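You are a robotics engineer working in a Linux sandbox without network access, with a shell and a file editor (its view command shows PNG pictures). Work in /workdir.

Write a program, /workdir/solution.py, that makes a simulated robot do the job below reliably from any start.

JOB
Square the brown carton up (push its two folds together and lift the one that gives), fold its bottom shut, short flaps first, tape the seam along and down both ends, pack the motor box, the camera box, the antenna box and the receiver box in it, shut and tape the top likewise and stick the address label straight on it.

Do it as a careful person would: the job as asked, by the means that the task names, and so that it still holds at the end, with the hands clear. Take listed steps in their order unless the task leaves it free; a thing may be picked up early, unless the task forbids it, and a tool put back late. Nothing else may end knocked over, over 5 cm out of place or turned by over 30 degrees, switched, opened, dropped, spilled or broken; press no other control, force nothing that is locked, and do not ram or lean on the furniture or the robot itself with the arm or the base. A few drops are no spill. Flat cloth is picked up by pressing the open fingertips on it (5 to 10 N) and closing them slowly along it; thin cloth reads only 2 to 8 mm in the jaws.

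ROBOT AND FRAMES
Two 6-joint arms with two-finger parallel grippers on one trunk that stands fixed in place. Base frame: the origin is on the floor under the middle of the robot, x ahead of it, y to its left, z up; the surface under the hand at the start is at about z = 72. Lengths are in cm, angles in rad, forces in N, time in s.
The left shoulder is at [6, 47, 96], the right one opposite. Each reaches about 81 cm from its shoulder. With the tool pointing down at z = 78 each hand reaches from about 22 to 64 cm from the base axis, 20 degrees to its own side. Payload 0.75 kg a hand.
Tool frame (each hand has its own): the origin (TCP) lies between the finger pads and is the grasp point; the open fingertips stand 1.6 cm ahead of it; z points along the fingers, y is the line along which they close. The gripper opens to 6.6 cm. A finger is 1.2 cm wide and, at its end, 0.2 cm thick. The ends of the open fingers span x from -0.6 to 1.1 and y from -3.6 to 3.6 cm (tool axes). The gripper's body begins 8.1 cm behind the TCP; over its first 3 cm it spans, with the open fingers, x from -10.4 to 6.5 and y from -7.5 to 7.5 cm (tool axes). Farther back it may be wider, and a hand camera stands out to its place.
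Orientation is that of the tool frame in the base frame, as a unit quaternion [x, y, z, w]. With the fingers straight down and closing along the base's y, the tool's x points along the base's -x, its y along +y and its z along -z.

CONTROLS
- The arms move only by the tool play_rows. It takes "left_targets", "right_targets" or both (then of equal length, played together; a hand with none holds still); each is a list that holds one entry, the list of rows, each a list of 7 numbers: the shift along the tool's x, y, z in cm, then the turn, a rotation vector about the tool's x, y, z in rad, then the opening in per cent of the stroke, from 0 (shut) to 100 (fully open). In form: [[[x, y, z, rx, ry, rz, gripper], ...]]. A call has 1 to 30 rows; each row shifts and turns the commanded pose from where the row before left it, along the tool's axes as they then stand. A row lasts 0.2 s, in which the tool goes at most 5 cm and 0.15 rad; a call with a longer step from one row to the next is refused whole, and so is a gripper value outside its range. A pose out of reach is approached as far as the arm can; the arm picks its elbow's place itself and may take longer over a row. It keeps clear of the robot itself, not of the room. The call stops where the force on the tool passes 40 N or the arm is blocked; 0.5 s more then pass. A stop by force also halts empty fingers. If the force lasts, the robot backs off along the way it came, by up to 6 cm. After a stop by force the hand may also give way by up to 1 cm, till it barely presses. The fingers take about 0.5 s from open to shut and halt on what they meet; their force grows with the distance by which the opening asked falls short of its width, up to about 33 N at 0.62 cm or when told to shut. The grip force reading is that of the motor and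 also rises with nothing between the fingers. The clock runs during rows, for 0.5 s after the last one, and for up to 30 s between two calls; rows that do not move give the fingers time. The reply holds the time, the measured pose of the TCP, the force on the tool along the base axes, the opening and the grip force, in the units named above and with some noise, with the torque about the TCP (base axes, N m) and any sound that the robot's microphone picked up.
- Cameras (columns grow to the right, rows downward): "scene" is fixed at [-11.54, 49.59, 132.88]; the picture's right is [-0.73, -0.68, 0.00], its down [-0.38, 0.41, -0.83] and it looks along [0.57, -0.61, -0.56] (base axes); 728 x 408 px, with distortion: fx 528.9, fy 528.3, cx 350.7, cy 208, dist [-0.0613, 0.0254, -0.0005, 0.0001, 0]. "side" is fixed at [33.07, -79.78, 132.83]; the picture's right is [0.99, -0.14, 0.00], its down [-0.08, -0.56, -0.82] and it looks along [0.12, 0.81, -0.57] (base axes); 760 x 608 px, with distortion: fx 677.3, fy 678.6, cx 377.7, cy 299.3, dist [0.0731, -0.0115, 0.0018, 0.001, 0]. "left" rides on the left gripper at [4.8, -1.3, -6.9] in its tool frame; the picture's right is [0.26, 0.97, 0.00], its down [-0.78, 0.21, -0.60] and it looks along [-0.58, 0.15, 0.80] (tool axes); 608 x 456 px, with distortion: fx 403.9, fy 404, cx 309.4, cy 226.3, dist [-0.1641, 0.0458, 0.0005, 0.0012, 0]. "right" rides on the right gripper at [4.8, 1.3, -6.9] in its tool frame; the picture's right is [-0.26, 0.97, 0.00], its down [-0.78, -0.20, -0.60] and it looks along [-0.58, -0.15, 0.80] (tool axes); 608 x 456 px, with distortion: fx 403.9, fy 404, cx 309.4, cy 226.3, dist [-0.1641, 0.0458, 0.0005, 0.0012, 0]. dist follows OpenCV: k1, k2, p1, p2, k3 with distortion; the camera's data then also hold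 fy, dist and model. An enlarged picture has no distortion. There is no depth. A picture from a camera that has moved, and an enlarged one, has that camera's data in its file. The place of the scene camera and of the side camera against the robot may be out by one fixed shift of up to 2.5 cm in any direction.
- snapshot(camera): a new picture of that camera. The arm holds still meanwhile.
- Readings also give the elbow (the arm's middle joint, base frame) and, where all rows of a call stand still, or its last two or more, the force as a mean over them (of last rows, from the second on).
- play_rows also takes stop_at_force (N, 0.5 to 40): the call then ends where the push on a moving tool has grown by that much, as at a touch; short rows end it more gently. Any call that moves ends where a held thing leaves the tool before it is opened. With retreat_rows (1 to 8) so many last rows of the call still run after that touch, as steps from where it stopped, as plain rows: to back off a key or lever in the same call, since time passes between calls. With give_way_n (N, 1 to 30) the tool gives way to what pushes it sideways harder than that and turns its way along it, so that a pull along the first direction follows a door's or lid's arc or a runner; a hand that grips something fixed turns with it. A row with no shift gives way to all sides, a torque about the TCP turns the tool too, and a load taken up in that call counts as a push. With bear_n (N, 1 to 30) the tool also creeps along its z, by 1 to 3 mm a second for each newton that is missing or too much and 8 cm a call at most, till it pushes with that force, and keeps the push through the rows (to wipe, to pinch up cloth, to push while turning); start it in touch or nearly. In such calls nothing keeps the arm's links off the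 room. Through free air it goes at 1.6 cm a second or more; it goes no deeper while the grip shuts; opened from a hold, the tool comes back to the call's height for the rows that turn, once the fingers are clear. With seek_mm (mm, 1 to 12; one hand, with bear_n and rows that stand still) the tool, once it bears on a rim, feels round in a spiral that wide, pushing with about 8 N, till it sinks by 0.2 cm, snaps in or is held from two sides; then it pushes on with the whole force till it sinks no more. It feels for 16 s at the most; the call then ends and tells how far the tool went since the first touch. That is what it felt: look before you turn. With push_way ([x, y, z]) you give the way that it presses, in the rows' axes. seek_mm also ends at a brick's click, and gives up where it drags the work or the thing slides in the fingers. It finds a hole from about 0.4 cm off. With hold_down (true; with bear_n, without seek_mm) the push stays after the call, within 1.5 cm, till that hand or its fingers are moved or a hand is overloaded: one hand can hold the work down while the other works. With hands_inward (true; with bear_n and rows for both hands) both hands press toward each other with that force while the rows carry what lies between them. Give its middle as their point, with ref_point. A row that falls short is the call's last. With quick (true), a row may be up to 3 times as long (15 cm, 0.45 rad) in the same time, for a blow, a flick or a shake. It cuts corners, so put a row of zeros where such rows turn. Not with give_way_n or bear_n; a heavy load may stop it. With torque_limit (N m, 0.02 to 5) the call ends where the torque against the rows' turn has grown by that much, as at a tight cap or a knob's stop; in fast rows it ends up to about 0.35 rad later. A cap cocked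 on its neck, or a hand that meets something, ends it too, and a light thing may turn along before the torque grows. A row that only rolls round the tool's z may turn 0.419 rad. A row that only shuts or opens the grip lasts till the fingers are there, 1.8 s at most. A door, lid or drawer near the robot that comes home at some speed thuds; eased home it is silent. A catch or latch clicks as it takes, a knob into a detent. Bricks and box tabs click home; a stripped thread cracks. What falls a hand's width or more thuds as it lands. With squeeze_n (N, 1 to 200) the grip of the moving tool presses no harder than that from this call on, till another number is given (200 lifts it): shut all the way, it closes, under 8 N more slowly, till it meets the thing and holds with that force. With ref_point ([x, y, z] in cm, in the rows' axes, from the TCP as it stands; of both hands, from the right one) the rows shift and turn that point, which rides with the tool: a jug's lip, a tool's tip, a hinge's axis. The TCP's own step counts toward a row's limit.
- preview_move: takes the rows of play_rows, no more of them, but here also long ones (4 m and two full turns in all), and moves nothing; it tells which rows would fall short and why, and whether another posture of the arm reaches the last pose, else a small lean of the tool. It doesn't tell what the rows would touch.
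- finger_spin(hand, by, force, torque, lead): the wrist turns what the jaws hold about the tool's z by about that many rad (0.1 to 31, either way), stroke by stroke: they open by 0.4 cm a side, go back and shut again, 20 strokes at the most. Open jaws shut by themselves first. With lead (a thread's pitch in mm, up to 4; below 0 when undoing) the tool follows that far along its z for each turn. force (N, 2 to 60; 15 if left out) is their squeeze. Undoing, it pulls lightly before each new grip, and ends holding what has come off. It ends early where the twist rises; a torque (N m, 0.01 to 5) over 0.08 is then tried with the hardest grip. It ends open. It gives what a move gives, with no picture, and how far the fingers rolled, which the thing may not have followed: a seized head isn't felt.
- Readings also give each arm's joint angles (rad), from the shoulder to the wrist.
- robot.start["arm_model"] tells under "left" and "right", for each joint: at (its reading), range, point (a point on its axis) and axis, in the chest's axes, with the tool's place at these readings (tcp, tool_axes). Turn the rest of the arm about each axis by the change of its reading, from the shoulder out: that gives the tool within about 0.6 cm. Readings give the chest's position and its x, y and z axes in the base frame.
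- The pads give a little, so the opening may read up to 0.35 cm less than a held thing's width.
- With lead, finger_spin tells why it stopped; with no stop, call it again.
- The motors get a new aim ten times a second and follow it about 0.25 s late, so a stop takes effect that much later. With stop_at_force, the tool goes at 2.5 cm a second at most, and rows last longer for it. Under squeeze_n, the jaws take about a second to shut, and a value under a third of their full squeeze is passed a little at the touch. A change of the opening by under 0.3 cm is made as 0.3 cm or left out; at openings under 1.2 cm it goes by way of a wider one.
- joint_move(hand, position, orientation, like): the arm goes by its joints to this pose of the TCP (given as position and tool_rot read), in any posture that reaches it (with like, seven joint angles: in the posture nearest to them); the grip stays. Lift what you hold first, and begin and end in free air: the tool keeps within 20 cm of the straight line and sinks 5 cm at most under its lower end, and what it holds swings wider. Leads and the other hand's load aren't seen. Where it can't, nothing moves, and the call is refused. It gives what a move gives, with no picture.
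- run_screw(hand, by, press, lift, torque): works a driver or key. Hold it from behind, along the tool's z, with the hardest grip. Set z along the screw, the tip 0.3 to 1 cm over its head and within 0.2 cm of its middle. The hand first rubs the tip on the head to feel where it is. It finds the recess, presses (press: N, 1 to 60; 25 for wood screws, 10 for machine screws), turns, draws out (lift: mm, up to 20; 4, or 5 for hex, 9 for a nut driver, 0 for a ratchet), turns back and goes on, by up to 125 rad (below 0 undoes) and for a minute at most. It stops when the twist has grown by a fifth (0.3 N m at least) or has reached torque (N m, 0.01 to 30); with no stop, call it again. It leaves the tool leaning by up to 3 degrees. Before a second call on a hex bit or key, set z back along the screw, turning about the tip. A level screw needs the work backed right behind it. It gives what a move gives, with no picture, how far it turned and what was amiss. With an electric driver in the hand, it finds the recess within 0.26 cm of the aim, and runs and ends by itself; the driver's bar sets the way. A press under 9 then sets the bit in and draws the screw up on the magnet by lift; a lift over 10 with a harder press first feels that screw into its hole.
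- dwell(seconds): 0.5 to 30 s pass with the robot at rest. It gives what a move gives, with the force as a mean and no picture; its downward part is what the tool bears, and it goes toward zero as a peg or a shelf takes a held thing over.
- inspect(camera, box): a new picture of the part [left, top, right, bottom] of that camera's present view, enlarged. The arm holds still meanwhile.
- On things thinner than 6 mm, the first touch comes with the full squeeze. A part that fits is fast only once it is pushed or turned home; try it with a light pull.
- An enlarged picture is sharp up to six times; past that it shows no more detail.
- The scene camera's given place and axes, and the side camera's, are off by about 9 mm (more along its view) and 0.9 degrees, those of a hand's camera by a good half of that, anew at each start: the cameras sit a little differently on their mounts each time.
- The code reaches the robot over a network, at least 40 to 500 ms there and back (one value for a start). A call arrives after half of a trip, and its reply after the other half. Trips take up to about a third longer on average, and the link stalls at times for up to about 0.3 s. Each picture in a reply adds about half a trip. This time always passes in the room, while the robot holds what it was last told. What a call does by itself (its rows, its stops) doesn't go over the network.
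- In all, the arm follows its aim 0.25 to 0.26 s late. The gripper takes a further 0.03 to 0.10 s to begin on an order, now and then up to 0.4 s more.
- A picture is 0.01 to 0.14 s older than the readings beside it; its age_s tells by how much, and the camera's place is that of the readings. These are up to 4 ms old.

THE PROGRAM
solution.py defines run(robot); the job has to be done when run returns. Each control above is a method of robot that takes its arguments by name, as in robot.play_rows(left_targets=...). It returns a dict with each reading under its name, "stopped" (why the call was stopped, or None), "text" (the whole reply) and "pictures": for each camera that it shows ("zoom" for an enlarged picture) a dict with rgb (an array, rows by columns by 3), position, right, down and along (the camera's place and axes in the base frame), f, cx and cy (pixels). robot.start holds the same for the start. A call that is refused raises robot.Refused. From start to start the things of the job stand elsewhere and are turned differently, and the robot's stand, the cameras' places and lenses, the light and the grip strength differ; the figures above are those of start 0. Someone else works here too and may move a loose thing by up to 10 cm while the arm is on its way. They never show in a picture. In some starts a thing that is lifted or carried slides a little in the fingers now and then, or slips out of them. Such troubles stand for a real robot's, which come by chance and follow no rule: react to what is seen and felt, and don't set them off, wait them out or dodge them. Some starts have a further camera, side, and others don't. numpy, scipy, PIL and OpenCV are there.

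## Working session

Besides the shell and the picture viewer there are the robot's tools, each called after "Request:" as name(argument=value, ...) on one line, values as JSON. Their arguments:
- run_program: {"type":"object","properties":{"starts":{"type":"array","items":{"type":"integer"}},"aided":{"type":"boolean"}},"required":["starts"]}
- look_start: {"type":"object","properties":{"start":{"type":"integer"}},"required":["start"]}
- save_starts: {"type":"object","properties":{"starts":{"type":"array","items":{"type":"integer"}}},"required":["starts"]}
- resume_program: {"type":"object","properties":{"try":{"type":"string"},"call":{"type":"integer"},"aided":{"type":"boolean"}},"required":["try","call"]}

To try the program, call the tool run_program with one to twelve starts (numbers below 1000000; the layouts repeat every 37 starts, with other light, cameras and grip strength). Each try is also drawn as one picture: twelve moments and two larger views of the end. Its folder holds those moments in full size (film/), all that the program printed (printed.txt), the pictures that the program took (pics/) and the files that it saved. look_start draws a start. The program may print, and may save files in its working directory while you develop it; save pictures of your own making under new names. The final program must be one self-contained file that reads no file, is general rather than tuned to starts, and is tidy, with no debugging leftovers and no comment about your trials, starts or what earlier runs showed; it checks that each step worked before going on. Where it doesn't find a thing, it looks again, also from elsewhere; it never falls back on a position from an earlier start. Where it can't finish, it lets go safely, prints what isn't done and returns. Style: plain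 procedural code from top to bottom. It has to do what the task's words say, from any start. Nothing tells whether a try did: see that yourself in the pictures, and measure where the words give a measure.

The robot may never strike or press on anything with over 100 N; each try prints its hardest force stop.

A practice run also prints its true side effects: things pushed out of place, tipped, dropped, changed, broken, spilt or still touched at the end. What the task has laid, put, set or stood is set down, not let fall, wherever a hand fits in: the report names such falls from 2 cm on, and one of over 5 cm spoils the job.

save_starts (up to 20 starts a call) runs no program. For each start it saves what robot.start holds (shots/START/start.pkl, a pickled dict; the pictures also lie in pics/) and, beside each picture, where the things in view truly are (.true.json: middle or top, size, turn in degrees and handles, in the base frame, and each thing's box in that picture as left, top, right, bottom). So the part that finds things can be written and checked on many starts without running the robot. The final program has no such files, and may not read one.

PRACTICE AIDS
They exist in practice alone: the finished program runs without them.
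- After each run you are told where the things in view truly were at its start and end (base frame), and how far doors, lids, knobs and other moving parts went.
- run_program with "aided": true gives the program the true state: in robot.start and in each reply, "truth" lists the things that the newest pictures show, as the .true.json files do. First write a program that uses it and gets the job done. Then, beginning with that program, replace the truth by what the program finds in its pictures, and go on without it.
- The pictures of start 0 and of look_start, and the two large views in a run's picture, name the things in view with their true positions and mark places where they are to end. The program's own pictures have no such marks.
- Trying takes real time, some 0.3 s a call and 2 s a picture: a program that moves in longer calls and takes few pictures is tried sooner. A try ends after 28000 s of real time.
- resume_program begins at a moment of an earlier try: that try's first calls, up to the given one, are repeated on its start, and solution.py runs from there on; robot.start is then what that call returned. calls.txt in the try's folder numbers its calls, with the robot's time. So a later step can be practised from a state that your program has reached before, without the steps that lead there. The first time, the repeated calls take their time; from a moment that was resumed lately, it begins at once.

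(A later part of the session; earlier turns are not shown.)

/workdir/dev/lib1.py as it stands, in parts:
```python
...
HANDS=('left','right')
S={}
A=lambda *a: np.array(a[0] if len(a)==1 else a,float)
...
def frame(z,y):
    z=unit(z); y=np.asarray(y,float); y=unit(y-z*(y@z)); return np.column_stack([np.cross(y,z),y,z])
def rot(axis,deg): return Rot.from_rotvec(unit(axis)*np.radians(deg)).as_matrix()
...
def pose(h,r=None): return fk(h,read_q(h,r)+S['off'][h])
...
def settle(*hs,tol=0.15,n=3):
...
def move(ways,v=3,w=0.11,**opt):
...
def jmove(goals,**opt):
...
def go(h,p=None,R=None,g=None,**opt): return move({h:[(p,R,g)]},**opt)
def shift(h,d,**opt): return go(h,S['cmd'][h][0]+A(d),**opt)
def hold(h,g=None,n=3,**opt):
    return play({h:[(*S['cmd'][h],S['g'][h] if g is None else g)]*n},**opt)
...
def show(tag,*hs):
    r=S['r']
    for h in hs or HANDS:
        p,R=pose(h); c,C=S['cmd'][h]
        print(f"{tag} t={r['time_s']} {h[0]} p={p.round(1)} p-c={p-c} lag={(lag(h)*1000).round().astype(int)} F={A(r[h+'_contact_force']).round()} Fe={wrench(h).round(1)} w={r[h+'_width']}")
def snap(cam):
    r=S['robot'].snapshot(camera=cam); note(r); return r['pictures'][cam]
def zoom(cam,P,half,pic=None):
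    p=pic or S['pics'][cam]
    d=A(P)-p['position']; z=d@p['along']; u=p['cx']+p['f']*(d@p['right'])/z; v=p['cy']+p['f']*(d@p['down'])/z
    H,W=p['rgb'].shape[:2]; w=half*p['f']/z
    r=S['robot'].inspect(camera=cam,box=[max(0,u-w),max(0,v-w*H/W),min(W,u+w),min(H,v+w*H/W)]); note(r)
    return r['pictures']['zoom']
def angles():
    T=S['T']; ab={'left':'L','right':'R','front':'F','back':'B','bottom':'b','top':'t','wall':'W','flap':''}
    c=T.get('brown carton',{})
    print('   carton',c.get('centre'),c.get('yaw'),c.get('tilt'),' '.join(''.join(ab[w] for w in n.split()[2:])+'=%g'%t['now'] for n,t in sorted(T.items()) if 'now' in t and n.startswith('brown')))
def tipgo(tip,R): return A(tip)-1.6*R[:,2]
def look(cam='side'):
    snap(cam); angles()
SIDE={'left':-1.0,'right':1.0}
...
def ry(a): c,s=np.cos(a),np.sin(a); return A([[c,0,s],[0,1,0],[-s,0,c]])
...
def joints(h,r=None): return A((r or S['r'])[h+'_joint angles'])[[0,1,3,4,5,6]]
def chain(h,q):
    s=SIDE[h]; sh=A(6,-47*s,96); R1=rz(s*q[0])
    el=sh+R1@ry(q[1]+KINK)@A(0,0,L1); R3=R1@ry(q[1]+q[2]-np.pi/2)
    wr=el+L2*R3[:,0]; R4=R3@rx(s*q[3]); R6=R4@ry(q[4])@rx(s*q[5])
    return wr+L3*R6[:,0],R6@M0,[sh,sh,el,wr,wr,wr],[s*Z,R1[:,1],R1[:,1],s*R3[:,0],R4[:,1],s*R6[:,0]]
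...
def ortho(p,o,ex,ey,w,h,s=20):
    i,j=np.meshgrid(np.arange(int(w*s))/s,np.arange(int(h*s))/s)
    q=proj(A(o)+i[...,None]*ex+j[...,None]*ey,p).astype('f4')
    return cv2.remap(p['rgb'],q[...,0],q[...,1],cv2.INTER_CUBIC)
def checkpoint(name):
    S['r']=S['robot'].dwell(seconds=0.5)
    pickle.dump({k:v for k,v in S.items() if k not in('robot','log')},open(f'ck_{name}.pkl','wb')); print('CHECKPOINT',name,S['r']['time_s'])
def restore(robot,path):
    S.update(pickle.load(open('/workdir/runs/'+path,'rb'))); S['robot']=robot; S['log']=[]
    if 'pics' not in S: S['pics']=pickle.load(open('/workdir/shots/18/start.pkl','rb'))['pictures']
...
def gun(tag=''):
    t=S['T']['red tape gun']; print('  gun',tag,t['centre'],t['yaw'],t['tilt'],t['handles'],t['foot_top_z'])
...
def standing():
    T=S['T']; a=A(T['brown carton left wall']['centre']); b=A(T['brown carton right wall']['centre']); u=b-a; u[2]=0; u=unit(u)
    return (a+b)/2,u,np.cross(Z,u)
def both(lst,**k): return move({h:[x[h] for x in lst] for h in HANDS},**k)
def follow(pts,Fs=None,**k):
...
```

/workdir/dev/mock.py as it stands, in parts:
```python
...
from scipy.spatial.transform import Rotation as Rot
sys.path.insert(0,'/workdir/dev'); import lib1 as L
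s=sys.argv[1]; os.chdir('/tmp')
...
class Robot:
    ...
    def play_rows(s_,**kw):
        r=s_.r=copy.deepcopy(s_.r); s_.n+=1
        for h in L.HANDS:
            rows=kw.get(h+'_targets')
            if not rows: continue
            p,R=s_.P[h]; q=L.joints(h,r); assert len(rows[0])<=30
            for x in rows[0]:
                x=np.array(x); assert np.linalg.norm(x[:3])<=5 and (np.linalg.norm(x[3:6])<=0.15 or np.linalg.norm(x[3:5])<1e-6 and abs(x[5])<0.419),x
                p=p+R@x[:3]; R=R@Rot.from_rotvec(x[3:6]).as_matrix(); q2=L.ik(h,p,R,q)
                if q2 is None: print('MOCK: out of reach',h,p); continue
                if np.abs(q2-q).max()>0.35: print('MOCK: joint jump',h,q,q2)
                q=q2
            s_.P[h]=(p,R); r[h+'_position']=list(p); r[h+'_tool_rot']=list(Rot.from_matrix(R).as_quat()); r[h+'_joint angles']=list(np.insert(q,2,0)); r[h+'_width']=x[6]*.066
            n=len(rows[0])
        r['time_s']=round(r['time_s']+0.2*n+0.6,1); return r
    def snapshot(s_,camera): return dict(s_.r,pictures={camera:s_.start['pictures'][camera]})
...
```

Request:
resume_program(try="028_start18", call=76, aided=true)

```text
start 18: the program ran to its end; ended at 144 s after 24 calls; force stops 0; side effects: none; picture: runs/032_start18/film.png
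truly, at the start (base frame, cm): brown carton middle [41.5, -1.5, 72.2], turned -90.0 degrees; motor box middle [36.5, 33.3, 74.0], turned 87.0 degrees; brown carton inside top [37.0, -1.5, 79.8], turned -90.0 degrees; camera box middle [29.5, 20.0, 73.8], turned -96.0 degrees; antenna box middle [44.6, 27.9, 73.4], turned 112.0 degrees; receiver box middle [38.5, 18.8, 73.2], turned -4.0 degrees; address label middle [51.8, 27.0, 79.5], turned -90.0 degrees; brown carton left bottom flap middle [33.0, 2.0, 72.8], turned to 0.0 degrees (shut 90.0, open 0.0); label feeder middle [55.6, 27.0, 75.7], turned -90.0 degrees; brown carton front bottom flap middle [32.6, -1.5, 72.2], turned to 0.0 degrees (shut 90.0, open 0.0); brown carton left wall middle [41.5, 2.0, 72.8], turned to 2.0 degrees (shut 90.0, open 0.0); brown carton back bottom flap middle [32.6, -16.5, 73.1], turned to 0.0 degrees (shut 90.0, open 0.0); brown carton back wall middle [41.5, -16.5, 73.1], turned to 178.0 degrees (shut 90.0, open 0.0); brown carton left top flap middle [50.0, 2.0, 72.8], turned to 0.0 degrees (shut 90.0, open 0.0); brown carton front top flap middle [50.4, -1.5, 72.2], turned to 0.0 degrees (shut 90.0, open 0.0); brown carton back top flap middle [50.4, -16.5, 73.1], turned to 0.0 degrees (shut 90.0, open 0.0)
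truly, at the end (base frame, cm): brown carton middle [30.1, -3.6, 84.6], turned -91.0 degrees; motor box middle [36.5, 33.3, 74.0], turned 87.0 degrees; brown carton inside top [37.8, -3.7, 89.1], turned -91.0 degrees; camera box middle [29.5, 20.0, 73.8], turned -96.0 degrees; antenna box middle [44.6, 27.9, 73.4], turned 112.0 degrees; receiver box middle [38.5, 18.8, 73.2], turned -4.0 degrees; address label middle [51.8, 27.0, 79.5], turned -90.0 degrees; brown carton left bottom flap middle [37.8, 3.5, 88.9], turned to 96.0 degrees (shut 90.0, open 0.0); brown carton right bottom flap middle [37.8, -11.3, 89.0], turned to 94.1 degrees (shut 90.0, open 0.0); brown carton back bottom flap middle [45.5, -4.2, 93.5], turned to 0.0 degrees (shut 90.0, open 0.0); brown carton front bottom flap middle [30.1, -3.6, 93.5], turned to 0.4 degrees (shut 90.0, open 0.0); brown carton left wall middle [38.0, 7.3, 84.6], turned to 88.4 degrees (shut 90.0, open 0.0); brown carton right wall middle [37.6, -15.1, 84.6], turned to 88.4 degrees (shut 90.0, open 0.0); brown carton back wall middle [45.5, -4.2, 84.6], turned to 91.6 degrees (shut 90.0, open 0.0); brown carton left top flap middle [38.0, 7.3, 76.2], turned to 0.0 degrees (shut 90.0, open 0.0); brown carton right top flap middle [37.6, -15.1, 76.2], turned to -0.1 degrees (shut 90.0, open 0.0)
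truly, parts that move: brown carton left bottom flap turns from 90 (shut) to 0 (open) degrees: 0 at the start, 0 to 165.6 on the way, 96 at the end; brown carton front bottom flap turns from 90 (shut) to 0 (open) degrees: 0 at the start, 0 to 0.4 on the way, 0.4 at the end; brown carton left wall turns from 90 (shut) to 0 (open) degrees: 2 at the start, 2 to 90.3 on the way, 88.4 at the end; brown carton back bottom flap turns from 90 (shut) to 0 (open) degrees: 0 at the start, 0 to 0 on the way, 0 at the end; brown carton back wall turns from 90 (shut) to 0 (open) degrees: 178 at the start, 89.7 to 178 on the way, 91.6 at the end; brown carton left top flap turns from 90 (shut) to 0 (open) degrees: 0 at the start, 0 to 0 on the way, 0 at the end; brown carton front top flap turns from 90 (shut) to 0 (open) degrees: 0 at the start, 0 to 0 on the way, 0 at the end; brown carton back top flap turns from 90 (shut) to 0 (open) degrees: 0 at the start, -1 to 1.7 on the way, 1 at the end
[ 0.12 -0.06  0.13] lag=[ 1 -1  5  5 -5 -3] F=[3. 4. 2.] Fe=[-1.9 -1.6  3.4] w=6.6
   carton [30.0, -3.9, 84.6] -90.0 90 Bb=0 Bt=0.8 BW=89.7 Fb=0.4 Ft=0.2 Lb=0 Lt=0 LW=90.3 Rb=-0 Rt=-0.1 RW=90.3
at45 t=123.1 l p=[40.7  7.9 94.4] p-c=[ 0.1   0.48 -0.51] lag=[ 10  -6  -3 -11  -9  -2] F=[-7. 16.  2.] Fe=[-1.6  3.7 -4.3] w=6.47
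at45 t=123.1 r p=[ 40.8 -15.7  94.5] p-c=[ 0.26 -0.43 -0.4 ] lag=[10 -6 -4  1  1 -7] F=[ -7. -13.   2.] Fe=[ 2.4  0.2 -4.3] w=6.49
   carton [30.3, -3.9, 84.6] -90.0 90 Bb=0 Bt=0.8 BW=90.1 Fb=0.4 Ft=0.2 Lb=45 Lt=0 LW=89.9 Rb=44.7 Rt=-0.1 RW=89.9
at95 t=126.4 l p=[40.7  6.2 90.1] p-c=[ 0.08  0.51 -1.1 ] lag=[ 10 -17  -2 -13  -8  -6] F=[ 3. -2.  8.] Fe=[-0.2  2.1 -6.2] w=6.57
at95 t=126.4 r p=[ 40.7 -14.   90.4] p-c=[ 0.21 -0.45 -0.76] lag=[ 11 -17   4  -8  -9  -6] F=[ 3.  1. 10.] Fe=[-0.1 -2.1 -5.4] w=6.57
   carton [30.2, -3.9, 84.6] -90.0 90 Bb=0 Bt=1.7 BW=90.1 Fb=0.4 Ft=0.2 Lb=106.9 Lt=0 LW=89.9 Rb=102.1 Rt=-0.1 RW=89.9
at125 t=129.1 l p=[40.2  5.5 87.6] p-c=[-0.45  0.09 -1.14] lag=[  0 -16  -5 -23   1   1] F=[ 2. -4.  7.] Fe=[ 1.1 -1.3 -9.3] w=4.42
at125 t=129.1 r p=[ 40.3 -13.2  88. ] p-c=[-0.19 -0.   -0.81] lag=[  1 -17   4 -15  -3  -2] F=[3. 2. 8.] Fe=[ 0.6  0.5 -7. ] w=4.45
   carton [29.8, -3.9, 84.6] -90.0 90 Bb=0 Bt=-1 BW=90.3 Fb=0.4 Ft=0.2 Lb=133.3 Lt=0 LW=89.7 Rb=129.4 Rt=-0.1 RW=89.7
at145 t=131.7 l p=[40.3  6.  86.5] p-c=[-0.32  0.09 -1.05] lag=[ -1 -18  -1 -10  -2  -9] F=[ 4. -6.  5.] Fe=[ 0.7 -1.  -5. ] w=3.35
at145 t=131.7 r p=[ 40.7 -13.9  86.9] p-c=[ 0.14 -0.11 -0.69] lag=[  7 -19  10 -13  -4  -1] F=[0. 2. 7.] Fe=[ 1.5  0.2 -8.1] w=3.37
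   carton [30.1, -3.9, 84.6] -90.0 90 Bb=0 Bt=1.2 BW=90.5 Fb=0.4 Ft=0.2 Lb=150.1 Lt=0 LW=89.5 Rb=147.2 Rt=-0.1 RW=89.5
at168 t=134.3 l p=[40.2  6.6 86. ] p-c=[-0.38 -0.04 -0.78] lag=[ -5 -13  -2  -4   0  -5] F=[  8. -13.  -4.] Fe=[ 0.5 -1.6 -2.2] w=1.72
at168 t=134.3 r p=[ 40.7 -14.4  86.1] p-c=[ 0.17  0.05 -0.63] lag=[  2 -20   9   1   1  -5] F=[ 9. 12. -1.] Fe=[ 3.5  2.9 -5. ] w=1.87
   carton [30.1, -3.8, 84.6] -90.0 90 Bb=0 Bt=1 BW=91.2 Fb=0.4 Ft=0.2 Lb=165.5 Lt=0 LW=88.8 Rb=163.5 Rt=-0.1 RW=88.8
CHECKPOINT pinched 136.1
   carton [30.1, -3.7, 84.6] -90.0 90 Bb=0 Bt=1 BW=91.1 Fb=0.4 Ft=0.2 Lb=150.2 Lt=0 LW=88.9 Rb=151.2 Rt=-0.1 RW=88.9
   carton [30.1, -3.6, 84.6] -91.0 90 Bb=0 Bt=1 BW=91.6 Fb=0.4 Ft=0.2 Lb=96 Lt=0 LW=88.4 Rb=94.1 Rt=-0.1 RW=88.4
   carton [30.1, -3.6, 84.6] -91.0 90 Bb=0 Bt=1 BW=91.6 Fb=0.4 Ft=0.2 Lb=96 Lt=0 LW=88.4 Rb=94.1 Rt=-0.1 RW=88.4
CHECKPOINT shorts 144.2
```

```bash
cd /workdir; grep -l "ck_gun\|'hang'\|'over'" dev/e*.py; cat dev/e7.py dev/e8.py | head -60; ls runs/012_start18/*.png runs/012_start18/pics | head -30; grep dwell runs/032_start18/calls.txt | tail -2
```

```text
dev/e13.py
dev/e6.py
dev/e7.py
dev/e8.py
def main(robot):
    restore(robot,'012_start18/ck_gun.pkl')
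    u=rot(Z,5)@A(1,0,0); v=np.cross(Z,u); c=A(43.9,-42.8,0)
    R=frame(-Z,v); H=c-9.4*u-1.6*v
    go('right',H+74.9*Z,R,60,learn=True); settle('right'); show('at','right')
    hold('right',0,5); show('shut','right'); print(S['r']['right_grasp_force'])
    piv=H+24.8*u+72.5*Z; d=H+74.9*Z-piv
    def see(tag):
        show(tag,'right'); zoom('side',S['cmd']['right'][0]-8*Z,25); gun()
    for a0,a1 in((0,30),(30,50),(50,70),(70,85)):
        move({'right':[(piv+rot(v,a)@d,None,None) for a in np.linspace(a0,a1,5)[1:]]},v=1.5); see('arc%d'%a1)
    shift('right',5*Z,v=1); see('up')
    checkpoint('hang')
    shift('right',[-10,0,0],v=2); see('back')
    for a in (20,40,0,-20,0):
        go('right',None,rot(v,-a)@R,w=0.06); see('pitch%d'%a)
    for a in (20,40,60,0):
        go('right',None,rot(u,a)@R,w=0.06); see('lean%d'%a)
def main(robot):
    restore(robot,'014_start18/ck_hang.pkl')
    u=A(1,0,0); v=A(0,1,0); R=frame(-Z,v)
    def see(tag,P=None):
        show(tag,'right'); print('   ',S['r']['text'][-150:].replace('\n',' ') if 'sound' in S['r']['text'] else '',S['r']['right_wrist_torque']); zoom('side',S['cmd']['right'][0]-24*Z-3*v,10); snap('left'); gun()
    go('right',[40,-30,105],R,v=2)
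    go('right',None,rot(v,-18)@R,w=0.06); go('right',None,R,w=0.06)
    go('right',[38,-7,104],R,v=2,learn=True); settle('right')
    jmove({'left':aim('left',[38,-14,75],[0.5,-1,-0.7],26,y=(1,0,0))})
    see('over'); snap('right')
    checkpoint('over')
    foot=S['T']['red tape gun']['foot_top_z'][0]
    for k in range(7):
        shift('right',-0.7*Z,v=0.5); show('down','right'); snap('left'); gun()
    checkpoint('down')
    for k in range(5):
        shift('right',-2.5*v,v=0.5); see('drag')
    checkpoint('dragged')
    for k in range(3):
        shift('right',2*Z,v=0.5); see('up')
runs/012_start18/film.png

runs/012_start18/pics:
000_left.json
000_left.png
000_right.json
000_right.png
000_scene.json
000_scene.png
000_side.json
000_side.png
002_right.json
002_right.png
005_right.json
005_right.png
007_right.json
007_right.png
010_right.json
010_right.png
012_right.json
012_right.png
015_right.json
015_right.png
026_right.json
026_right.png
028_right.json
028_right.png
031_right.json
031_right.png
032_zoom.json
93 136.1 s dwell
100 144.2 s dwell
```

```bash
cd /workdir; ls runs/012_start18/pics | tr '\n' ' '; python3 - <<'EOF'
import sys; sys.path.insert(0,'dev')
from lib1 import *
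import glob
ims=[]
u=rot(Z,5)@A(1,0,0); v=np.cross(Z,u); c=A(43.9,-42.8,75)
for f in sorted(glob.glob('runs/012_start18/pics/*_right.json'))[1:]:
    j=json.load(open(f)); 
    p={k:(A(x) if isinstance(x,list) else x) for k,x in j.items() if k in('position','right','down','along','f','fy','cx','cy','dist')}
    p['rgb']=cv2.imread(f[:-4]+'png')
    ims.append(ortho(p,c-4*u+9*v,u,-v,22,18,18))
cv2.imwrite('v/a.jpg',np.vstack([np.hstack(ims[i:i+3]) for i in (0,3,6)]))
EOF
```

```text
000_left.json 000_left.png 000_right.json 000_right.png 000_scene.json 000_scene.png 000_side.json 000_side.png 002_right.json 002_right.png 005_right.json 005_right.png 007_right.json 007_right.png 010_right.json 010_right.png 012_right.json 012_right.png 015_right.json 015_right.png 026_right.json 026_right.png 028_right.json 028_right.png 031_right.json 031_right.png 032_zoom.json 032_zoom.png 035_right.json 035_right.png 
```

View /workdir/v/a.jpg

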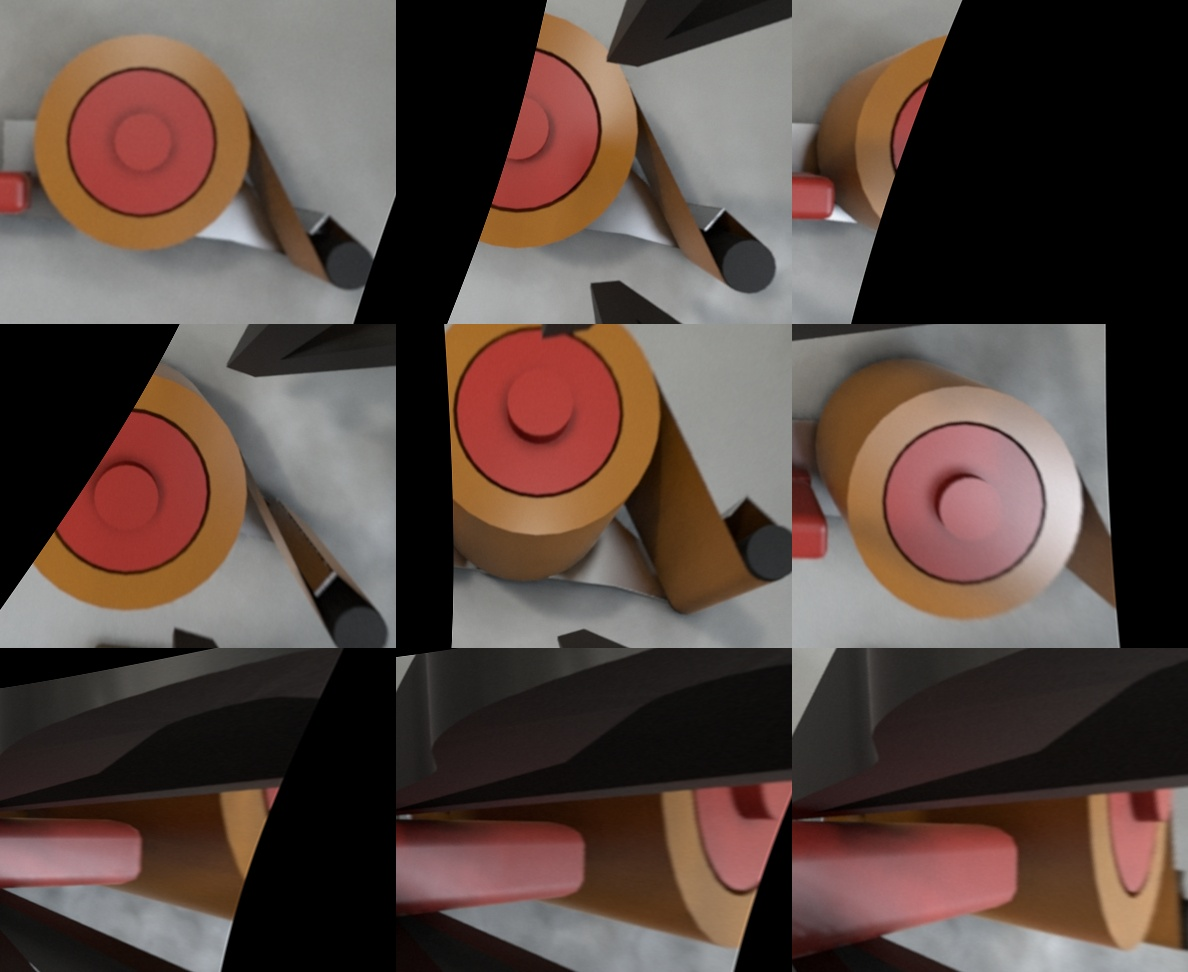

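```bash
cd /workdir; cat > dev/geo.py <<'EOF'
import numpy as np
from scipy.spatial import cKDTree
import lib1 as L
def box(x,y,z,s=1.0):
    g=[np.linspace(a,b,max(2,int((b-a)/s)+2)) for a,b in (x,y,z)]
    return np.stack(np.meshgrid(*g,indexing='ij'),-1).reshape(-1,3)
def hand(h,w):
    P=[]
    for d in np.arange(0,9.4,0.6):
        hx=0.55+0.33*d if d<7.3 else 2
        for s in (1,-1):
            for y in (w/2+0.09*d,w/2+min(0.15+0.36*d,2.55)):
                for x in np.linspace(-hx,hx,4): P.append((x,s*y,1.6-d))
    P=[np.array(P),box((-2,2),(-7.5,7.5),(-10.3,-7.7),1.3),box((3.5,6.5),(L.SIDE[h]*1.3-1.2,L.SIDE[h]*1.3+1.2),(-9,-7.3),1.3),box((-12,-6.5),(-2.3,2.3),(-14,-9.3),1.5),box((-4.3,1.7),(-3,3),(-17.4,-9),1.5),box((-2,2),(-2.5,2.5),(-22,-17),1.7)]
    return np.vstack(P)
_c={}
def cloud(h,q,w,extra=None):
    k=(h,round(w*2)/2)
    if k not in _c: _c[k]=hand(*k)
    p,R,pts,ax=L.chain(h,q); X=_c[k] if extra is None else np.vstack([_c[k],extra])
    out=[p+X@R.T]; el,wr=pts[2],pts[3]; F=L.frame(wr-el,ax[1])
    out.append(el+box((-2.5,2.5),(-2.8,2.8),(-3,30),2.5)@F.T)
    return np.vstack(out)
def gun_cloud(grip=-9.4):
    "tool frame, z along the gun, y = gun v"
    a=np.linspace(0,6.28,28); P=[]
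    for x in (-2.9,0,2.9):
        P+=[(x,1+5.35*np.sin(t),3.85+5.35*np.cos(t)) for t in a]+[(x,-5.05+1.2*np.sin(t),14.4+1.2*np.cos(t)) for t in a[::3]]+[(x,-4.3-0.2*k,6+k) for k in range(8)]
    P=np.vstack([P,box((-1.8,1.8),(-2.7,-0.5),(-14.9,-2))]); return P-(0,-1.6,grip)
def gap(a,b): return cKDTree(a).query(b)[0].min()
EOF
python3 - <<'EOF'
s=open('/workdir/dev/mock.py').read()
s=s.replace("import lib1 as L","import lib1 as L, geo")
s=s.replace("        r=s_.r=copy.deepcopy(s_.r); s_.n+=1\n","        r=s_.r=copy.deepcopy(s_.r); s_.n+=1; tr={h:[(L.joints(h,r),r[h+'_width'])] for h in L.HANDS}\n")
s=s.replace("                q=q2\n","                q=q2; tr[h].append((q,x[6]*.066))\n")
s=s.replace("        r['time_s']=round","""        worst=[99,99,99]
        for i in range(1,n+1):
            C={h:geo.cloud(h,*tr[h][min(i,len(tr[h])-1)],extra=geo.gun_cloud() if h=='right' and os.environ.get('GUN') else None) for h in L.HANDS}; X=np.vstack(list(C.values()))
            worst=np.minimum(worst,[geo.gap(*C.values()),X[:,2].min()-72,(np.hypot(np.maximum(X[:,0]-20,0),np.maximum(X[:,2]-83,0))).min()])
        if worst[0]<2.5 or worst[1]<0.3 or worst[2]<1.5 or os.environ.get('ALL'): print('MOCK: call',s_.n,'arms/table/platform',worst.round(1))
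        r['time_s']=round""")
open('/workdir/dev/mock.py','w').write(s)
EOF
cat > dev/e22.py <<'EOF'
def main(robot):
    restore(robot,'032_start18/ck_pinched.pkl')
    M,u,v=standing(); F0={h:np.zeros(3) for h in HANDS}
    M2=A(38,-11,M[2]); dy=-105-np.degrees(np.arctan2(u[1],u[0])); c0={h:pose(h) for h in HANDS}
    def carry(k,up): 
        Q=rot(Z,dy*k); return {h:(M+(M2-M)*k+Q@(c0[h][0]-M)+up*Z,Q@c0[h][1],None) for h in HANDS}
    both([carry(0,0)],F=F0); both([carry(0,1)]+[carry(k,1) for k in (.25,.5,.75,1)],v=1); look(); both([carry(1,0)],v=0.5,learn=True); settle(*HANDS); show('set'); look()
    M,u,v=standing()
    both([{h:(S['cmd'][h][0]-SIDE[h]*1.5*u+1*Z,None,80) for h in HANDS}]*2); both([{h:(S['cmd'][h][0]+12*Z-5*v,None,80) for h in HANDS}],v=1.5); look()
    M,u,v=standing(); top=M+5.55*Z
    az=np.radians(50); d=v*np.sin(az)+u*np.cos(az); yl=v*np.cos(az)-u*np.sin(az)
    RL=frame(d-Z,-yl); RR=frame(-u-Z,v)
    if RL[2,0]>0: RL=frame(d-Z,yl)
    def left(tip): return (tipgo(tip-3.3*yl,RL),RL,100)
    def at(th,r=4.5,gap=0,up=0):
        out={}; F={}; x=np.radians(th)
        for h in HANDS:
            s=SIDE[h]; f=Z*np.cos(x)-s*v*np.sin(x); n=s*v*np.cos(x)+Z*np.sin(x)
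            tip=top+s*7.65*v+r*f+(0.3+gap)*n+up*Z
            out[h]=left(tip) if s<0 else (tipgo(tip,RR),RR,0)
            F[h]=-n*0.26*np.radians(0.425*max(th,0)+5.4)/r*100*(th>-5)
        return out,F
    jmove(at(-15,gap=2,up=7)[0],learn=True); both([at(-15,gap=1.5)[0]],learn=True); settle(*HANDS); show('pre'); look()
    last=-20
    for th in (45,90):
        P,F=zip(*[at(x) for x in np.arange(last+5,th+1,5.)]); follow(P,F); show('at%d'%th); look(); last=th
    checkpoint('longs')
    both([{'left':left(top-3*v+0.9*Z),'right':(S['cmd']['right'][0]+3*u,None,None)}],v=1); look()
    move({'left':[left(top+2.1*v+0.9*Z),left(top+2.1*v+0.2*Z)]},v=0.7,F={'left':-8*Z}); show('over'); look()
    shift('right',6*u+8*Z,F={'right':0*Z}); show('held'); look()
    checkpoint('held')
EOF
dev/b dev/lib1.py dev/e22.py; python3 dev/mock.py 18 032_start18/ck_pinched.pkl 2>&1| grep -i -E "mock|error|unreach"
```

```text
01:02:45
MOCK: call 9 arms/table/platform [ 0.3 24.5 18.9]
MOCK OK 18 calls 165.9 s
```

```bash
cd /workdir; python3 - <<'EOF'
s=open('dev/e22.py').read()
s=s.replace("    jmove(at(-15,gap=2,up=7)[0],learn=True);","    x=at(-15,gap=2,up=7)[0]; both([{h:(S['cmd'][h][0]+SIDE[h]*8*u,None,None) for h in HANDS}]); jmove({h:(x[h][0]+SIDE[h]*8*u,*x[h][1:]) for h in HANDS}); both([x],learn=True);")
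open('dev/e22.py','w').write(s)
EOF
dev/b dev/lib1.py dev/e22.py; python3 dev/mock.py 18 032_start18/ck_pinched.pkl 2>&1| grep -i -E "mock|error|unreach"
```

```text
01:02:56
MOCK OK 20 calls 168.3 s
```

Request:
resume_program(try="032_start18", call=93, aided=true)

```text
start 18: the program ran to its end; ended at 182 s after 31 calls; force stops 0; side effects: ct carton front bottom is still touched; picture: runs/033_start18/film.png
truly, at the start (base frame, cm): brown carton middle [41.5, -1.5, 72.2], turned -90.0 degrees; motor box middle [36.5, 33.3, 74.0], turned 87.0 degrees; brown carton inside top [37.0, -1.5, 79.8], turned -90.0 degrees; camera box middle [29.5, 20.0, 73.8], turned -96.0 degrees; antenna box middle [44.6, 27.9, 73.4], turned 112.0 degrees; receiver box middle [38.5, 18.8, 73.2], turned -4.0 degrees; address label middle [51.8, 27.0, 79.5], turned -90.0 degrees; brown carton left bottom flap middle [33.0, 2.0, 72.8], turned to 0.0 degrees (shut 90.0, open 0.0); label feeder middle [55.6, 27.0, 75.7], turned -90.0 degrees; brown carton front bottom flap middle [32.6, -1.5, 72.2], turned to 0.0 degrees (shut 90.0, open 0.0); brown carton left wall middle [41.5, 2.0, 72.8], turned to 2.0 degrees (shut 90.0, open 0.0); brown carton back bottom flap middle [32.6, -16.5, 73.1], turned to 0.0 degrees (shut 90.0, open 0.0); brown carton back wall middle [41.5, -16.5, 73.1], turned to 178.0 degrees (shut 90.0, open 0.0); brown carton left top flap middle [50.0, 2.0, 72.8], turned to 0.0 degrees (shut 90.0, open 0.0); brown carton front top flap middle [50.4, -1.5, 72.2], turned to 0.0 degrees (shut 90.0, open 0.0); brown carton back top flap middle [50.4, -16.5, 73.1], turned to 0.0 degrees (shut 90.0, open 0.0)
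truly, at the end (base frame, cm): brown carton middle [32.7, -9.7, 84.6], turned -115.0 degrees; motor box middle [36.5, 33.3, 74.0], turned 87.0 degrees; brown carton inside top [39.7, -12.9, 89.0], turned -115.0 degrees; camera box middle [29.5, 20.0, 73.8], turned -96.0 degrees; antenna box middle [44.6, 27.9, 73.4], turned 112.0 degrees; receiver box middle [38.5, 18.8, 73.2], turned -4.0 degrees; address label middle [51.8, 27.0, 79.5], turned -90.0 degrees; brown carton front bottom flap middle [36.3, -11.3, 89.6], turned to 90.6 degrees (shut 90.0, open 0.0); brown carton right bottom flap middle [36.6, -20.0, 88.7], turned to 97.4 degrees (shut 90.0, open 0.0); brown carton back bottom flap middle [43.9, -15.6, 92.1], turned to 47.0 degrees (shut 90.0, open 0.0); brown carton left bottom flap middle [42.6, -6.4, 88.5], turned to 100.9 degrees (shut 90.0, open 0.0); brown carton right wall middle [34.9, -23.3, 84.5], turned to 87.4 degrees (shut 90.0, open 0.0); brown carton back wall middle [46.4, -16.7, 84.4], turned to 92.6 degrees (shut 90.0, open 0.0); brown carton front top flap middle [32.3, -9.5, 75.8], turned to -5.3 degrees (shut 90.0, open 0.0); brown carton left wall middle [44.3, -3.0, 84.5], turned to 87.4 degrees (shut 90.0, open 0.0); brown carton right top flap middle [34.7, -23.3, 76.0], turned to -0.1 degrees (shut 90.0, open 0.0)
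truly, parts that move: brown carton left bottom flap turns from 90 (shut) to 0 (open) degrees: 0 at the start, 0 to 166.2 on the way, 100.9 at the end; brown carton front bottom flap turns from 90 (shut) to 0 (open) degrees: 0 at the start, 0 to 90.6 on the way, 90.6 at the end; brown carton left wall turns from 90 (shut) to 0 (open) degrees: 2 at the start, 2 to 92.4 on the way, 87.4 at the end; brown carton back bottom flap turns from 90 (shut) to 0 (open) degrees: 0 at the start, 0 to 84.9 on the way, 47 at the end; brown carton back wall turns from 90 (shut) to 0 (open) degrees: 178 at the start, 87.6 to 178 on the way, 92.6 at the end; brown carton left top flap turns from 90 (shut) to 0 (open) degrees: 0 at the start, 0 to 0 on the way, 0 at the end; brown carton front top flap turns from 90 (shut) to 0 (open) degrees: 0 at the start, -7.2 to 0.9 on the way, -5.3 at the end; brown carton back top flap turns from 90 (shut) to 0 (open) degrees: 0 at the start, 0 to 1.1 on the way, 0.3 at the end
g=[  0  -5   7  -5 -14   5] F=[  6. -10.  -4.] Fe=[-3.9  5.1  1.3] w=1.72
set t=146.4 r p=[ 38.  -21.9  86.2] p-c=[-0.02  0.03  0.05] lag=[ 0  2 -1 -2  1  0] F=[2. 2. 0.] Fe=[-0.   0.  -0.5] w=1.74
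   carton [30.5, -8.9, 84.7] -105.0 90 Bb=0 Bt=0.2 BW=91.4 Fb=0.4 Ft=0.2 Lb=165.9 Lt=0 LW=88.6 Rb=164.5 Rt=-0.1 RW=88.6
   carton [28.6, -8.3, 84.6] -103.0 90 Bb=0 Bt=0.2 BW=92.6 Fb=0 Ft=0.2 Lb=101.1 Lt=0 LW=87.4 Rb=97.7 Rt=-0.1 RW=87.4
pre t=163.3 l p=[22.3 -9.  95.1] p-c=[-0.11  0.01 -0.09] lag=[-1  0 -2 -3  2  3] F=[ 1. -8.  3.] Fe=[ 0.1 -0.9 -1.2] w=6.6
pre t=163.3 r p=[ 45.9 -13.9  95.3] p-c=[-0.08  0.    0.1 ] lag=[ 1  1  1 -2 -8  1] F=[-4. -1. -3.] Fe=[-3.6 -3.2  3.6] w=0.0
   carton [28.5, -8.2, 84.6] -104.0 90 Bb=1 Bt=0.1 BW=92.6 Fb=0 Ft=0.9 Lb=101 Lt=0 LW=87.4 Rb=97.7 Rt=-0.1 RW=87.4
at45 t=167.6 l p=[ 26.6 -10.8  94.5] p-c=[-1.51 -0.47 -0.16] lag=[-25   0  -3  -9   0   7] F=[-10.  17.   4.] Fe=[-3.1  0.7  0.5] w=6.5
at45 t=167.6 r p=[ 41.9 -13.9  94.8] p-c=[ 1.57 -1.33  0.09] lag=[36  0  4 12 13  5] F=[19.  3.  1.] Fe=[ 5.4 -1.5 -2.1] w=0.0
   carton [29.0, -8.5, 84.6] -115.0 90 Bb=30.7 Bt=0.1 BW=87.6 Fb=21.9 Ft=-1.3 Lb=100.9 Lt=0 LW=92.4 Rb=97.4 Rt=-0.1 RW=92.4
at90 t=170.7 l p=[ 28.1 -11.7  93.4] p-c=[-1.47 -1.01  1.79] lag=[-29  21   7  20   7  23] F=[-5.  2. 20.] Fe=[-3.6  1.  13.8] w=6.54
at90 t=170.7 r p=[ 39.7 -12.7  91.7] p-c=[ 0.85 -0.49  0.16] lag=[16  0  4 -3  9 11] F=[ 6. -0.  8.] Fe=[ 4.6  1.6 -1.7] w=0.0
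   carton [29.7, -8.9, 84.6] -115.0 90 Bb=84.1 Bt=0.1 BW=87.7 Fb=47.3 Ft=-7.2 Lb=100.9 Lt=0 LW=92.3 Rb=97.4 Rt=-0.1 RW=92.3
CHECKPOINT longs 172.5
   carton [29.4, -8.8, 84.6] -115.0 90 Bb=83.3 Bt=0.1 BW=92.6 Fb=50.3 Ft=-4.7 Lb=100.9 Lt=0 LW=87.4 Rb=97.4 Rt=-0.1 RW=87.4
over t=177.4 l p=[ 33.2 -12.8  91.7] p-c=[-1.56 -0.87  0.26] lag=[-28   1   5   6  -1  21] F=[-4.  1. 15.] Fe=[-3.1  0.2  5.5] w=6.6
over t=177.4 r p=[ 38.2 -15.1  91.9] p-c=[0.08 0.04 0.29] lag=[ 0  5  4  8 -2  1] F=[1. 0. 3.] Fe=[-2.5 -2.5  1.1] w=0.0
   carton [32.7, -9.7, 84.6] -115.0 91 Bb=75.8 Bt=0.1 BW=92.6 Fb=90.6 Ft=-5.3 Lb=100.9 Lt=0 LW=87.4 Rb=97.4 Rt=-0.1 RW=87.4
held t=179.6 l p=[ 33.2 -12.8  91.8] p-c=[-1.55 -0.83  0.27] lag=[-28   0   8   6  -7  22] F=[-2. -2. 11.] Fe=[-5.   4.   6.7] w=6.6
held t=179.6 r p=[ 36.7 -21.1  99.8] p-c=[-0.04 -0.1   0.18] lag=[ 2  7 -3  1  0  3] F=[-0.  1. -6.] Fe=[-1.2 -1.4  1.2] w=0.0
   carton [32.7, -9.7, 84.6] -115.0 91 Bb=47 Bt=0.1 BW=92.6 Fb=90.6 Ft=-5.3 Lb=100.9 Lt=0 LW=87.4 Rb=97.4 Rt=-0.1 RW=87.4
CHECKPOINT held 181.4
```

```bash
cd /workdir; grep dwell runs/033_start18/calls.txt | tail -1; cat > dev/e23.py <<'EOF'
def main(robot):
    restore(robot,'033_start18/ck_held.pkl')
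    M,u,v=standing(); F0={h:np.zeros(3) for h in HANDS}
    go('left',pose('left')[0]+3*Z,F=F0,v=1); shift('left',8*Z-4*v); look()
    M,u,v=standing(); top=M+5.75*Z; t=np.radians(26); R=frame(v*np.cos(t)-Z*np.sin(t),u)
    if R[2,0]<0: R=frame(R[:,2],-u)
    at=lambda a,z:(tipgo(top+2*u+a*v+(z+0.35)*Z,R),R,0)
    jmove({'left':at(4,9)},learn=True); settle('left'); snap('left')
    move({'left':[at(4,5),at(3.3,2.5)]},v=1); show('half','left'); look()
    move({'left':[at(2.7,0)]},v=0.7,F={'left':-8*Z}); show('down','left'); look(); snap('left')
    checkpoint('rail')
    gu=rot(Z,5)@A(1,0,0); gv=np.cross(Z,gu); c=A(43.9,-42.8,0)
    R=frame(-Z,gv); H=c-9.4*gu-1.6*gv
    jmove({'right':(H+90*Z,R,60)}); go('right',H+77*Z,R,60,learn=True); settle('right'); go('right',H+74.9*Z,R,60,learn=True); settle('right')
    hold('right',0,5)
    piv=H+24.8*gu+72.5*Z; d=H+74.9*Z-piv
    move({'right':[(piv+rot(gv,a)@d,None,None) for a in np.linspace(0,80,9)[1:]]},v=1.5); shift('right',5*Z,v=1)
    go('right',[40,-40,108],frame(-Z,(0,1,0)),v=2); R=frame(-Z,(0,1,0))
    go('right',None,rot(A(0,1,0),-18)@R,w=0.06); go('right',None,R,w=0.06); look(); gun(); show('hang')
    checkpoint('hang')
EOF
dev/b dev/lib1.py dev/e23.py; python3 dev/mock.py 18 033_start18/ck_held.pkl 2>&1| grep -i -E "mock|error|unreach"
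```

```text
124 181.4 s dwell
01:05:02
MOCK: call 3 arms/table/platform [ 2.3 21.9 13.6]
MOCK: call 4 arms/table/platform [ 2.  21.1 12.6]
MOCK: call 6 arms/table/platform [ 2.1 21.3 12.8]
MOCK: call 7 arms/table/platform [ 2.1 16.4  8.4]
MOCK OK 23 calls 222.8 s
```

```bash
cd /workdir; sed -i "s/    go('left',pose('left')\[0\]+3\*Z,F=F0,v=1);/    shift('right',8*u+5*Z); go('left',pose('left')[0]+3*Z,F=F0,v=1);/" dev/e23.py; dev/b dev/lib1.py dev/e23.py; python3 dev/mock.py 18 033_start18/ck_held.pkl 2>&1| grep -i -E "mock|error|unreach"
```

```text
01:05:12
MOCK OK 24 calls 224.2 s
```

Request:
resume_program(try="033_start18", call=124, aided=true)

```text
start 18: the program ran to its end; ended at 233 s after 29 calls; force stops 0; side effects: ct carton back bottom is still touched; ct gun is still touched; ct carton front bottom is still touched; picture: runs/034_start18/film.png
truly, at the start (base frame, cm): brown carton middle [41.5, -1.5, 72.2], turned -90.0 degrees; motor box middle [36.5, 33.3, 74.0], turned 87.0 degrees; brown carton inside top [37.0, -1.5, 79.8], turned -90.0 degrees; camera box middle [29.5, 20.0, 73.8], turned -96.0 degrees; antenna box middle [44.6, 27.9, 73.4], turned 112.0 degrees; receiver box middle [38.5, 18.8, 73.2], turned -4.0 degrees; address label middle [51.8, 27.0, 79.5], turned -90.0 degrees; brown carton left bottom flap middle [33.0, 2.0, 72.8], turned to 0.0 degrees (shut 90.0, open 0.0); label feeder middle [55.6, 27.0, 75.7], turned -90.0 degrees; brown carton front bottom flap middle [32.6, -1.5, 72.2], turned to 0.0 degrees (shut 90.0, open 0.0); brown carton left wall middle [41.5, 2.0, 72.8], turned to 2.0 degrees (shut 90.0, open 0.0); brown carton back bottom flap middle [32.6, -16.5, 73.1], turned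 to 0.0 degrees (shut 90.0, open 0.0); brown carton back wall middle [41.5, -16.5, 73.1], turned to 178.0 degrees (shut 90.0, open 0.0); brown carton left top flap middle [50.0, 2.0, 72.8], turned to 0.0 degrees (shut 90.0, open 0.0); brown carton front top flap middle [50.4, -1.5, 72.2], turned to 0.0 degrees (shut 90.0, open 0.0); brown carton back top flap middle [50.4, -16.5, 73.1], turned to 0.0 degrees (shut 90.0, open 0.0)
truly, at the end (base frame, cm): brown carton middle [33.2, -9.9, 84.6], turned -114.0 degrees; motor box middle [36.5, 33.3, 74.0], turned 87.0 degrees; camera box middle [29.5, 20.0, 73.8], turned -96.0 degrees; antenna box middle [44.6, 27.9, 73.4], turned 112.0 degrees; receiver box middle [38.5, 18.8, 73.2], turned -4.0 degrees; address label middle [51.8, 27.0, 79.5], turned -90.0 degrees; brown carton back bottom flap middle [43.5, -15.2, 90.0], turned to 85.3 degrees (shut 90.0, open 0.0); brown carton front bottom flap middle [36.7, -11.4, 90.1], turned to 84.2 degrees (shut 90.0, open 0.0); brown carton right bottom flap middle [37.2, -20.1, 88.8], turned to 97.2 degrees (shut 90.0, open 0.0); brown carton left bottom flap middle [43.0, -6.4, 88.6], turned to 100.7 degrees (shut 90.0, open 0.0); brown carton back wall middle [47.0, -16.7, 84.6], turned to 92.5 degrees (shut 90.0, open 0.0); brown carton right wall middle [35.5, -23.5, 84.6], turned to 87.5 degrees (shut 90.0, open 0.0); red tape gun middle [40.6, -39.4, 96.3], turned -80.0 degrees; brown carton left wall middle [44.6, -3.1, 84.6], turned to 87.5 degrees (shut 90.0, open 0.0); brown carton back top flap middle [46.6, -16.5, 75.8], turned to 6.0 degrees (shut 90.0, open 0.0); brown carton front top flap middle [33.3, -9.9, 75.8], turned to 2.2 degrees (shut 90.0, open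 0.0)
truly, parts that move: brown carton left bottom flap turns from 90 (shut) to 0 (open) degrees: 0 at the start, 0 to 166.2 on the way, 100.7 at the end; brown carton front bottom flap turns from 90 (shut) to 0 (open) degrees: 0 at the start, 0 to 90.6 on the way, 84.2 at the end; brown carton left wall turns from 90 (shut) to 0 (open) degrees: 2 at the start, 2 to 92.4 on the way, 87.5 at the end; brown carton back bottom flap turns from 90 (shut) to 0 (open) degrees: 0 at the start, 0 to 85.3 on the way, 85.3 at the end; brown carton back wall turns from 90 (shut) to 0 (open) degrees: 178 at the start, 87.6 to 178 on the way, 92.5 at the end; brown carton left top flap turns from 90 (shut) to 0 (open) degrees: 0 at the start, 0 to 0 on the way, 0 at the end; brown carton front top flap turns from 90 (shut) to 0 (open) degrees: 0 at the start, -7.2 to 2.3 on the way, 2.2 at the end; brown carton back top flap turns from 90 (shut) to 0 (open) degrees: 0 at the start, 0 to 15.2 on the way, 6 at the end
   carton [33.2, -9.8, 84.6] -114.0 90 Bb=46.9 Bt=0.1 BW=92.6 Fb=52.3 Ft=-1.1 Lb=100.8 Lt=0 LW=87.4 Rb=97.4 Rt=-0.1 RW=87.4
half t=199.2 l p=[ 41.  -15.7  95.2] p-c=[0.03 0.08 1.32] lag=[  3  31 -21   0  12   3] F=[  9. -28.   0.] Fe=[ 2.3 -3.6 -0.6] w=0.0
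   carton [33.3, -9.9, 84.6] -114.0 90 Bb=54.8 Bt=6.9 BW=92.6 Fb=52.5 Ft=-1.1 Lb=100.8 Lt=0 LW=87.4 Rb=97.4 Rt=-0.1 RW=87.4
down t=201.3 l p=[ 40.  -15.4  91.8] p-c=[-0.36  0.16  0.4 ] lag=[  1  32 -39 -21  16 -12] F=[ 2. -5. 10.] Fe=[ 2.6 -4.7 -5.1] w=0.0
   carton [33.2, -9.9, 84.6] -114.0 90 Bb=83.4 Bt=6.1 BW=92.5 Fb=82.7 Ft=2.3 Lb=100.8 Lt=0 LW=87.5 Rb=97.3 Rt=-0.1 RW=87.5
CHECKPOINT rail 203.6
   carton [33.2, -9.9, 84.6] -114.0 90 Bb=85.3 Bt=6 BW=92.5 Fb=84.2 Ft=2.3 Lb=100.7 Lt=0 LW=87.5 Rb=97.2 Rt=-0.1 RW=87.5
  gun  [40.6, -39.4, 96.3] -82.0 90 [[40.5, -40.9, 105.7]] [80.8, 111.8]
hang t=231.0 l p=[ 40.4 -15.2  91.5] p-c=[-0.04  0.36  0.11] lag=[  6  25 -30 -32  10 -11] F=[-1.  4.  6.] Fe=[ 1.5 -1.7 -6.4] w=0.0
hang t=231.0 r p=[ 39.8 -40.9 107.7] p-c=[-0.15 -0.85 -0.26] lag=[ 10  10 -20  23   9 -24] F=[-11.  -1. -12.] Fe=[ 2.6 -1.8 -4.6] w=2.18
CHECKPOINT hang 232.8
```

```bash
cd /workdir; grep dwell runs/034_start18/calls.txt | tail -1; cat >> dev/lib1.py <<'EOF'
ROLLER=A(-0.5,-3.45,25.7)
def gunpose(P,u,lean,pitch=0):
    v=np.cross(Z,u); R=rot(v,lean)@frame(-Z,-u)
    return A(P)-R@ROLLER,R@ry(np.radians(pitch)),None
def say():
    t=S['r']['text']
    for l in t.split('\n'):
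        if re.search('sound|heard|micro',l): print('   ',l[:200])
def news():
    k=S.setdefault('known',set())
    for n,t in S['T'].items():
        if n not in k and 'tape' in n and n!='red tape gun': print('   NEW',t)
        k.add(n)
EOF
cat > dev/e24.py <<'EOF'
def main(robot):
    restore(robot,'034_start18/ck_hang.pkl')
    M,u,v=standing(); top=M+5.7*Z; F0={h:np.zeros(3) for h in HANDS}
    settle('right'); show('settled','right')
    G=lambda a,z,lean:gunpose(top+a*u+(z+1.2)*Z,u,lean)
    def see(tag,a):
        show(tag,'right'); say(); zoom('side',top+a*u,12); angles(); gun(); news()
    move({'right':[G(22,6,20)]}); move({'right':[G(22,22,60),G(-5,22,70),G(-11,6,40),G(-11,2,30)]},learn=True,w=0.07); settle('right'); see('above',-8)
    checkpoint('above')
    move({'right':[G(-11,0,30)]},v=0.5,F={'right':-4*Z}); see('down',-8)
    move({'right':[G(-8,0,28)]},v=0.5); see('roll',-8)
    move({'right':[G(-5,0,22)]},v=0.5); see('roll',-8)
    checkpoint('rolled')
    go('right',None,None,F={'right':-8*Z}); shift('left',2*Z,F={'left':0*Z},v=1); shift('left',-8*v+2*Z); see('left off',-5)
    move({'right':[G(2,0,12)]},v=0.7); see('roll',0)
    move({'right':[G(10,0,12)]},v=0.7); see('roll',0)
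    checkpoint('end')
EOF
dev/b dev/lib1.py dev/e24.py; GUN=1 python3 dev/mock.py 18 034_start18/ck_hang.pkl 2>&1| grep -i -E "mock|error|unreach"
```

```text
153 232.8 s dwell
01:07:43
  File "/workdir/dev/mock.py", line 39, in <module>
    R=Robot(); runpy.run_path('/workdir/solution.py')['run'](R); print('MOCK OK',R.n,'calls',R.r['time_s'],'s')
    if margin(q)<0: raise Unreachable(f'{h} {p} {R[:,2]} {q}')
<run_path>.Unreachable: right [ 24.1  -47.83 127.39] [ 0.3   0.68 -0.67] [-0.87 -0.43  1.48  1.01  2.24  0.15]
```

```bash
cd /workdir; sed -i "s/\[G(22,22,60),G(-5,22,70),G(-11,6,40),G(-11,2,30)\]/[G(12,7,25),G(-4,8,40),G(-11,6,38),G(-11,2,30)]/" dev/e24.py; dev/b dev/lib1.py dev/e24.py; GUN=1 python3 dev/mock.py 18 034_start18/ck_hang.pkl 2>&1| grep -i -E "mock|error|unreach"
```

```text
01:07:52
MOCK: call 5 arms/table/platform [ 0.3 12.7  5. ]
MOCK: call 8 arms/table/platform [ 1.9 12.7  5. ]
MOCK: call 9 arms/table/platform [ 1.1 12.7  5. ]
MOCK: call 10 arms/table/platform [ 0.2 12.7  5. ]
MOCK: call 11 arms/table/platform [ 0.2 12.7  5. ]
MOCK: call 12 arms/table/platform [ 0.1 15.2  7.3]
MOCK: call 13 arms/table/platform [ 0.3 17.8  8. ]
MOCK: call 14 arms/table/platform [ 1.5 18.3  7.4]
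MOCK: call 15 arms/table/platform [ 2.2 18.3  7.4]
MOCK OK 15 calls 253.6 s
```

```bash
cd /workdir; python3 - <<'EOF'
s=open('dev/e24.py').read()
s=s.replace("G=lambda a,z,lean:gunpose(top+a*u+(z+1.2)*Z,u,lean)","G=lambda a,z,lean,b=0:gunpose(top+a*u+b*v+(z+1.2)*Z,u,lean)")
s=s.replace("[G(12,7,25),G(-4,8,40),G(-11,6,38),G(-11,2,30)]","[G(14,4,25,7.5),G(-4,3,35,7.5),G(-14,2,40,7),G(-14,1.5,36),G(-11,1,27)]")
s=s.replace("G(-11,0,30)","G(-11,0,26)").replace("G(-8,0,28)","G(-9.5,0,24)").replace("G(-5,0,22)","G(-8.5,0,22)")
open('dev/e24.py','w').write(s)
EOF
dev/b dev/lib1.py dev/e24.py; GUN=1 python3 dev/mock.py 18 034_start18/ck_hang.pkl 2>&1| grep -i -E "mock|error|unreach"
```

```text
01:08:06
MOCK: call 8 arms/table/platform [ 2.2 12.7  5. ]
MOCK: call 9 arms/table/platform [ 1.7 12.7  5. ]
MOCK: call 10 arms/table/platform [ 1.8 12.7  5. ]
MOCK: call 11 arms/table/platform [ 1.7 12.7  5. ]
MOCK: call 12 arms/table/platform [ 1.6 15.2  7.3]
MOCK: call 14 arms/table/platform [ 1.5 18.3  7.4]
MOCK: call 15 arms/table/platform [ 2.2 18.3  7.4]
MOCK OK 15 calls 254.4 s
```

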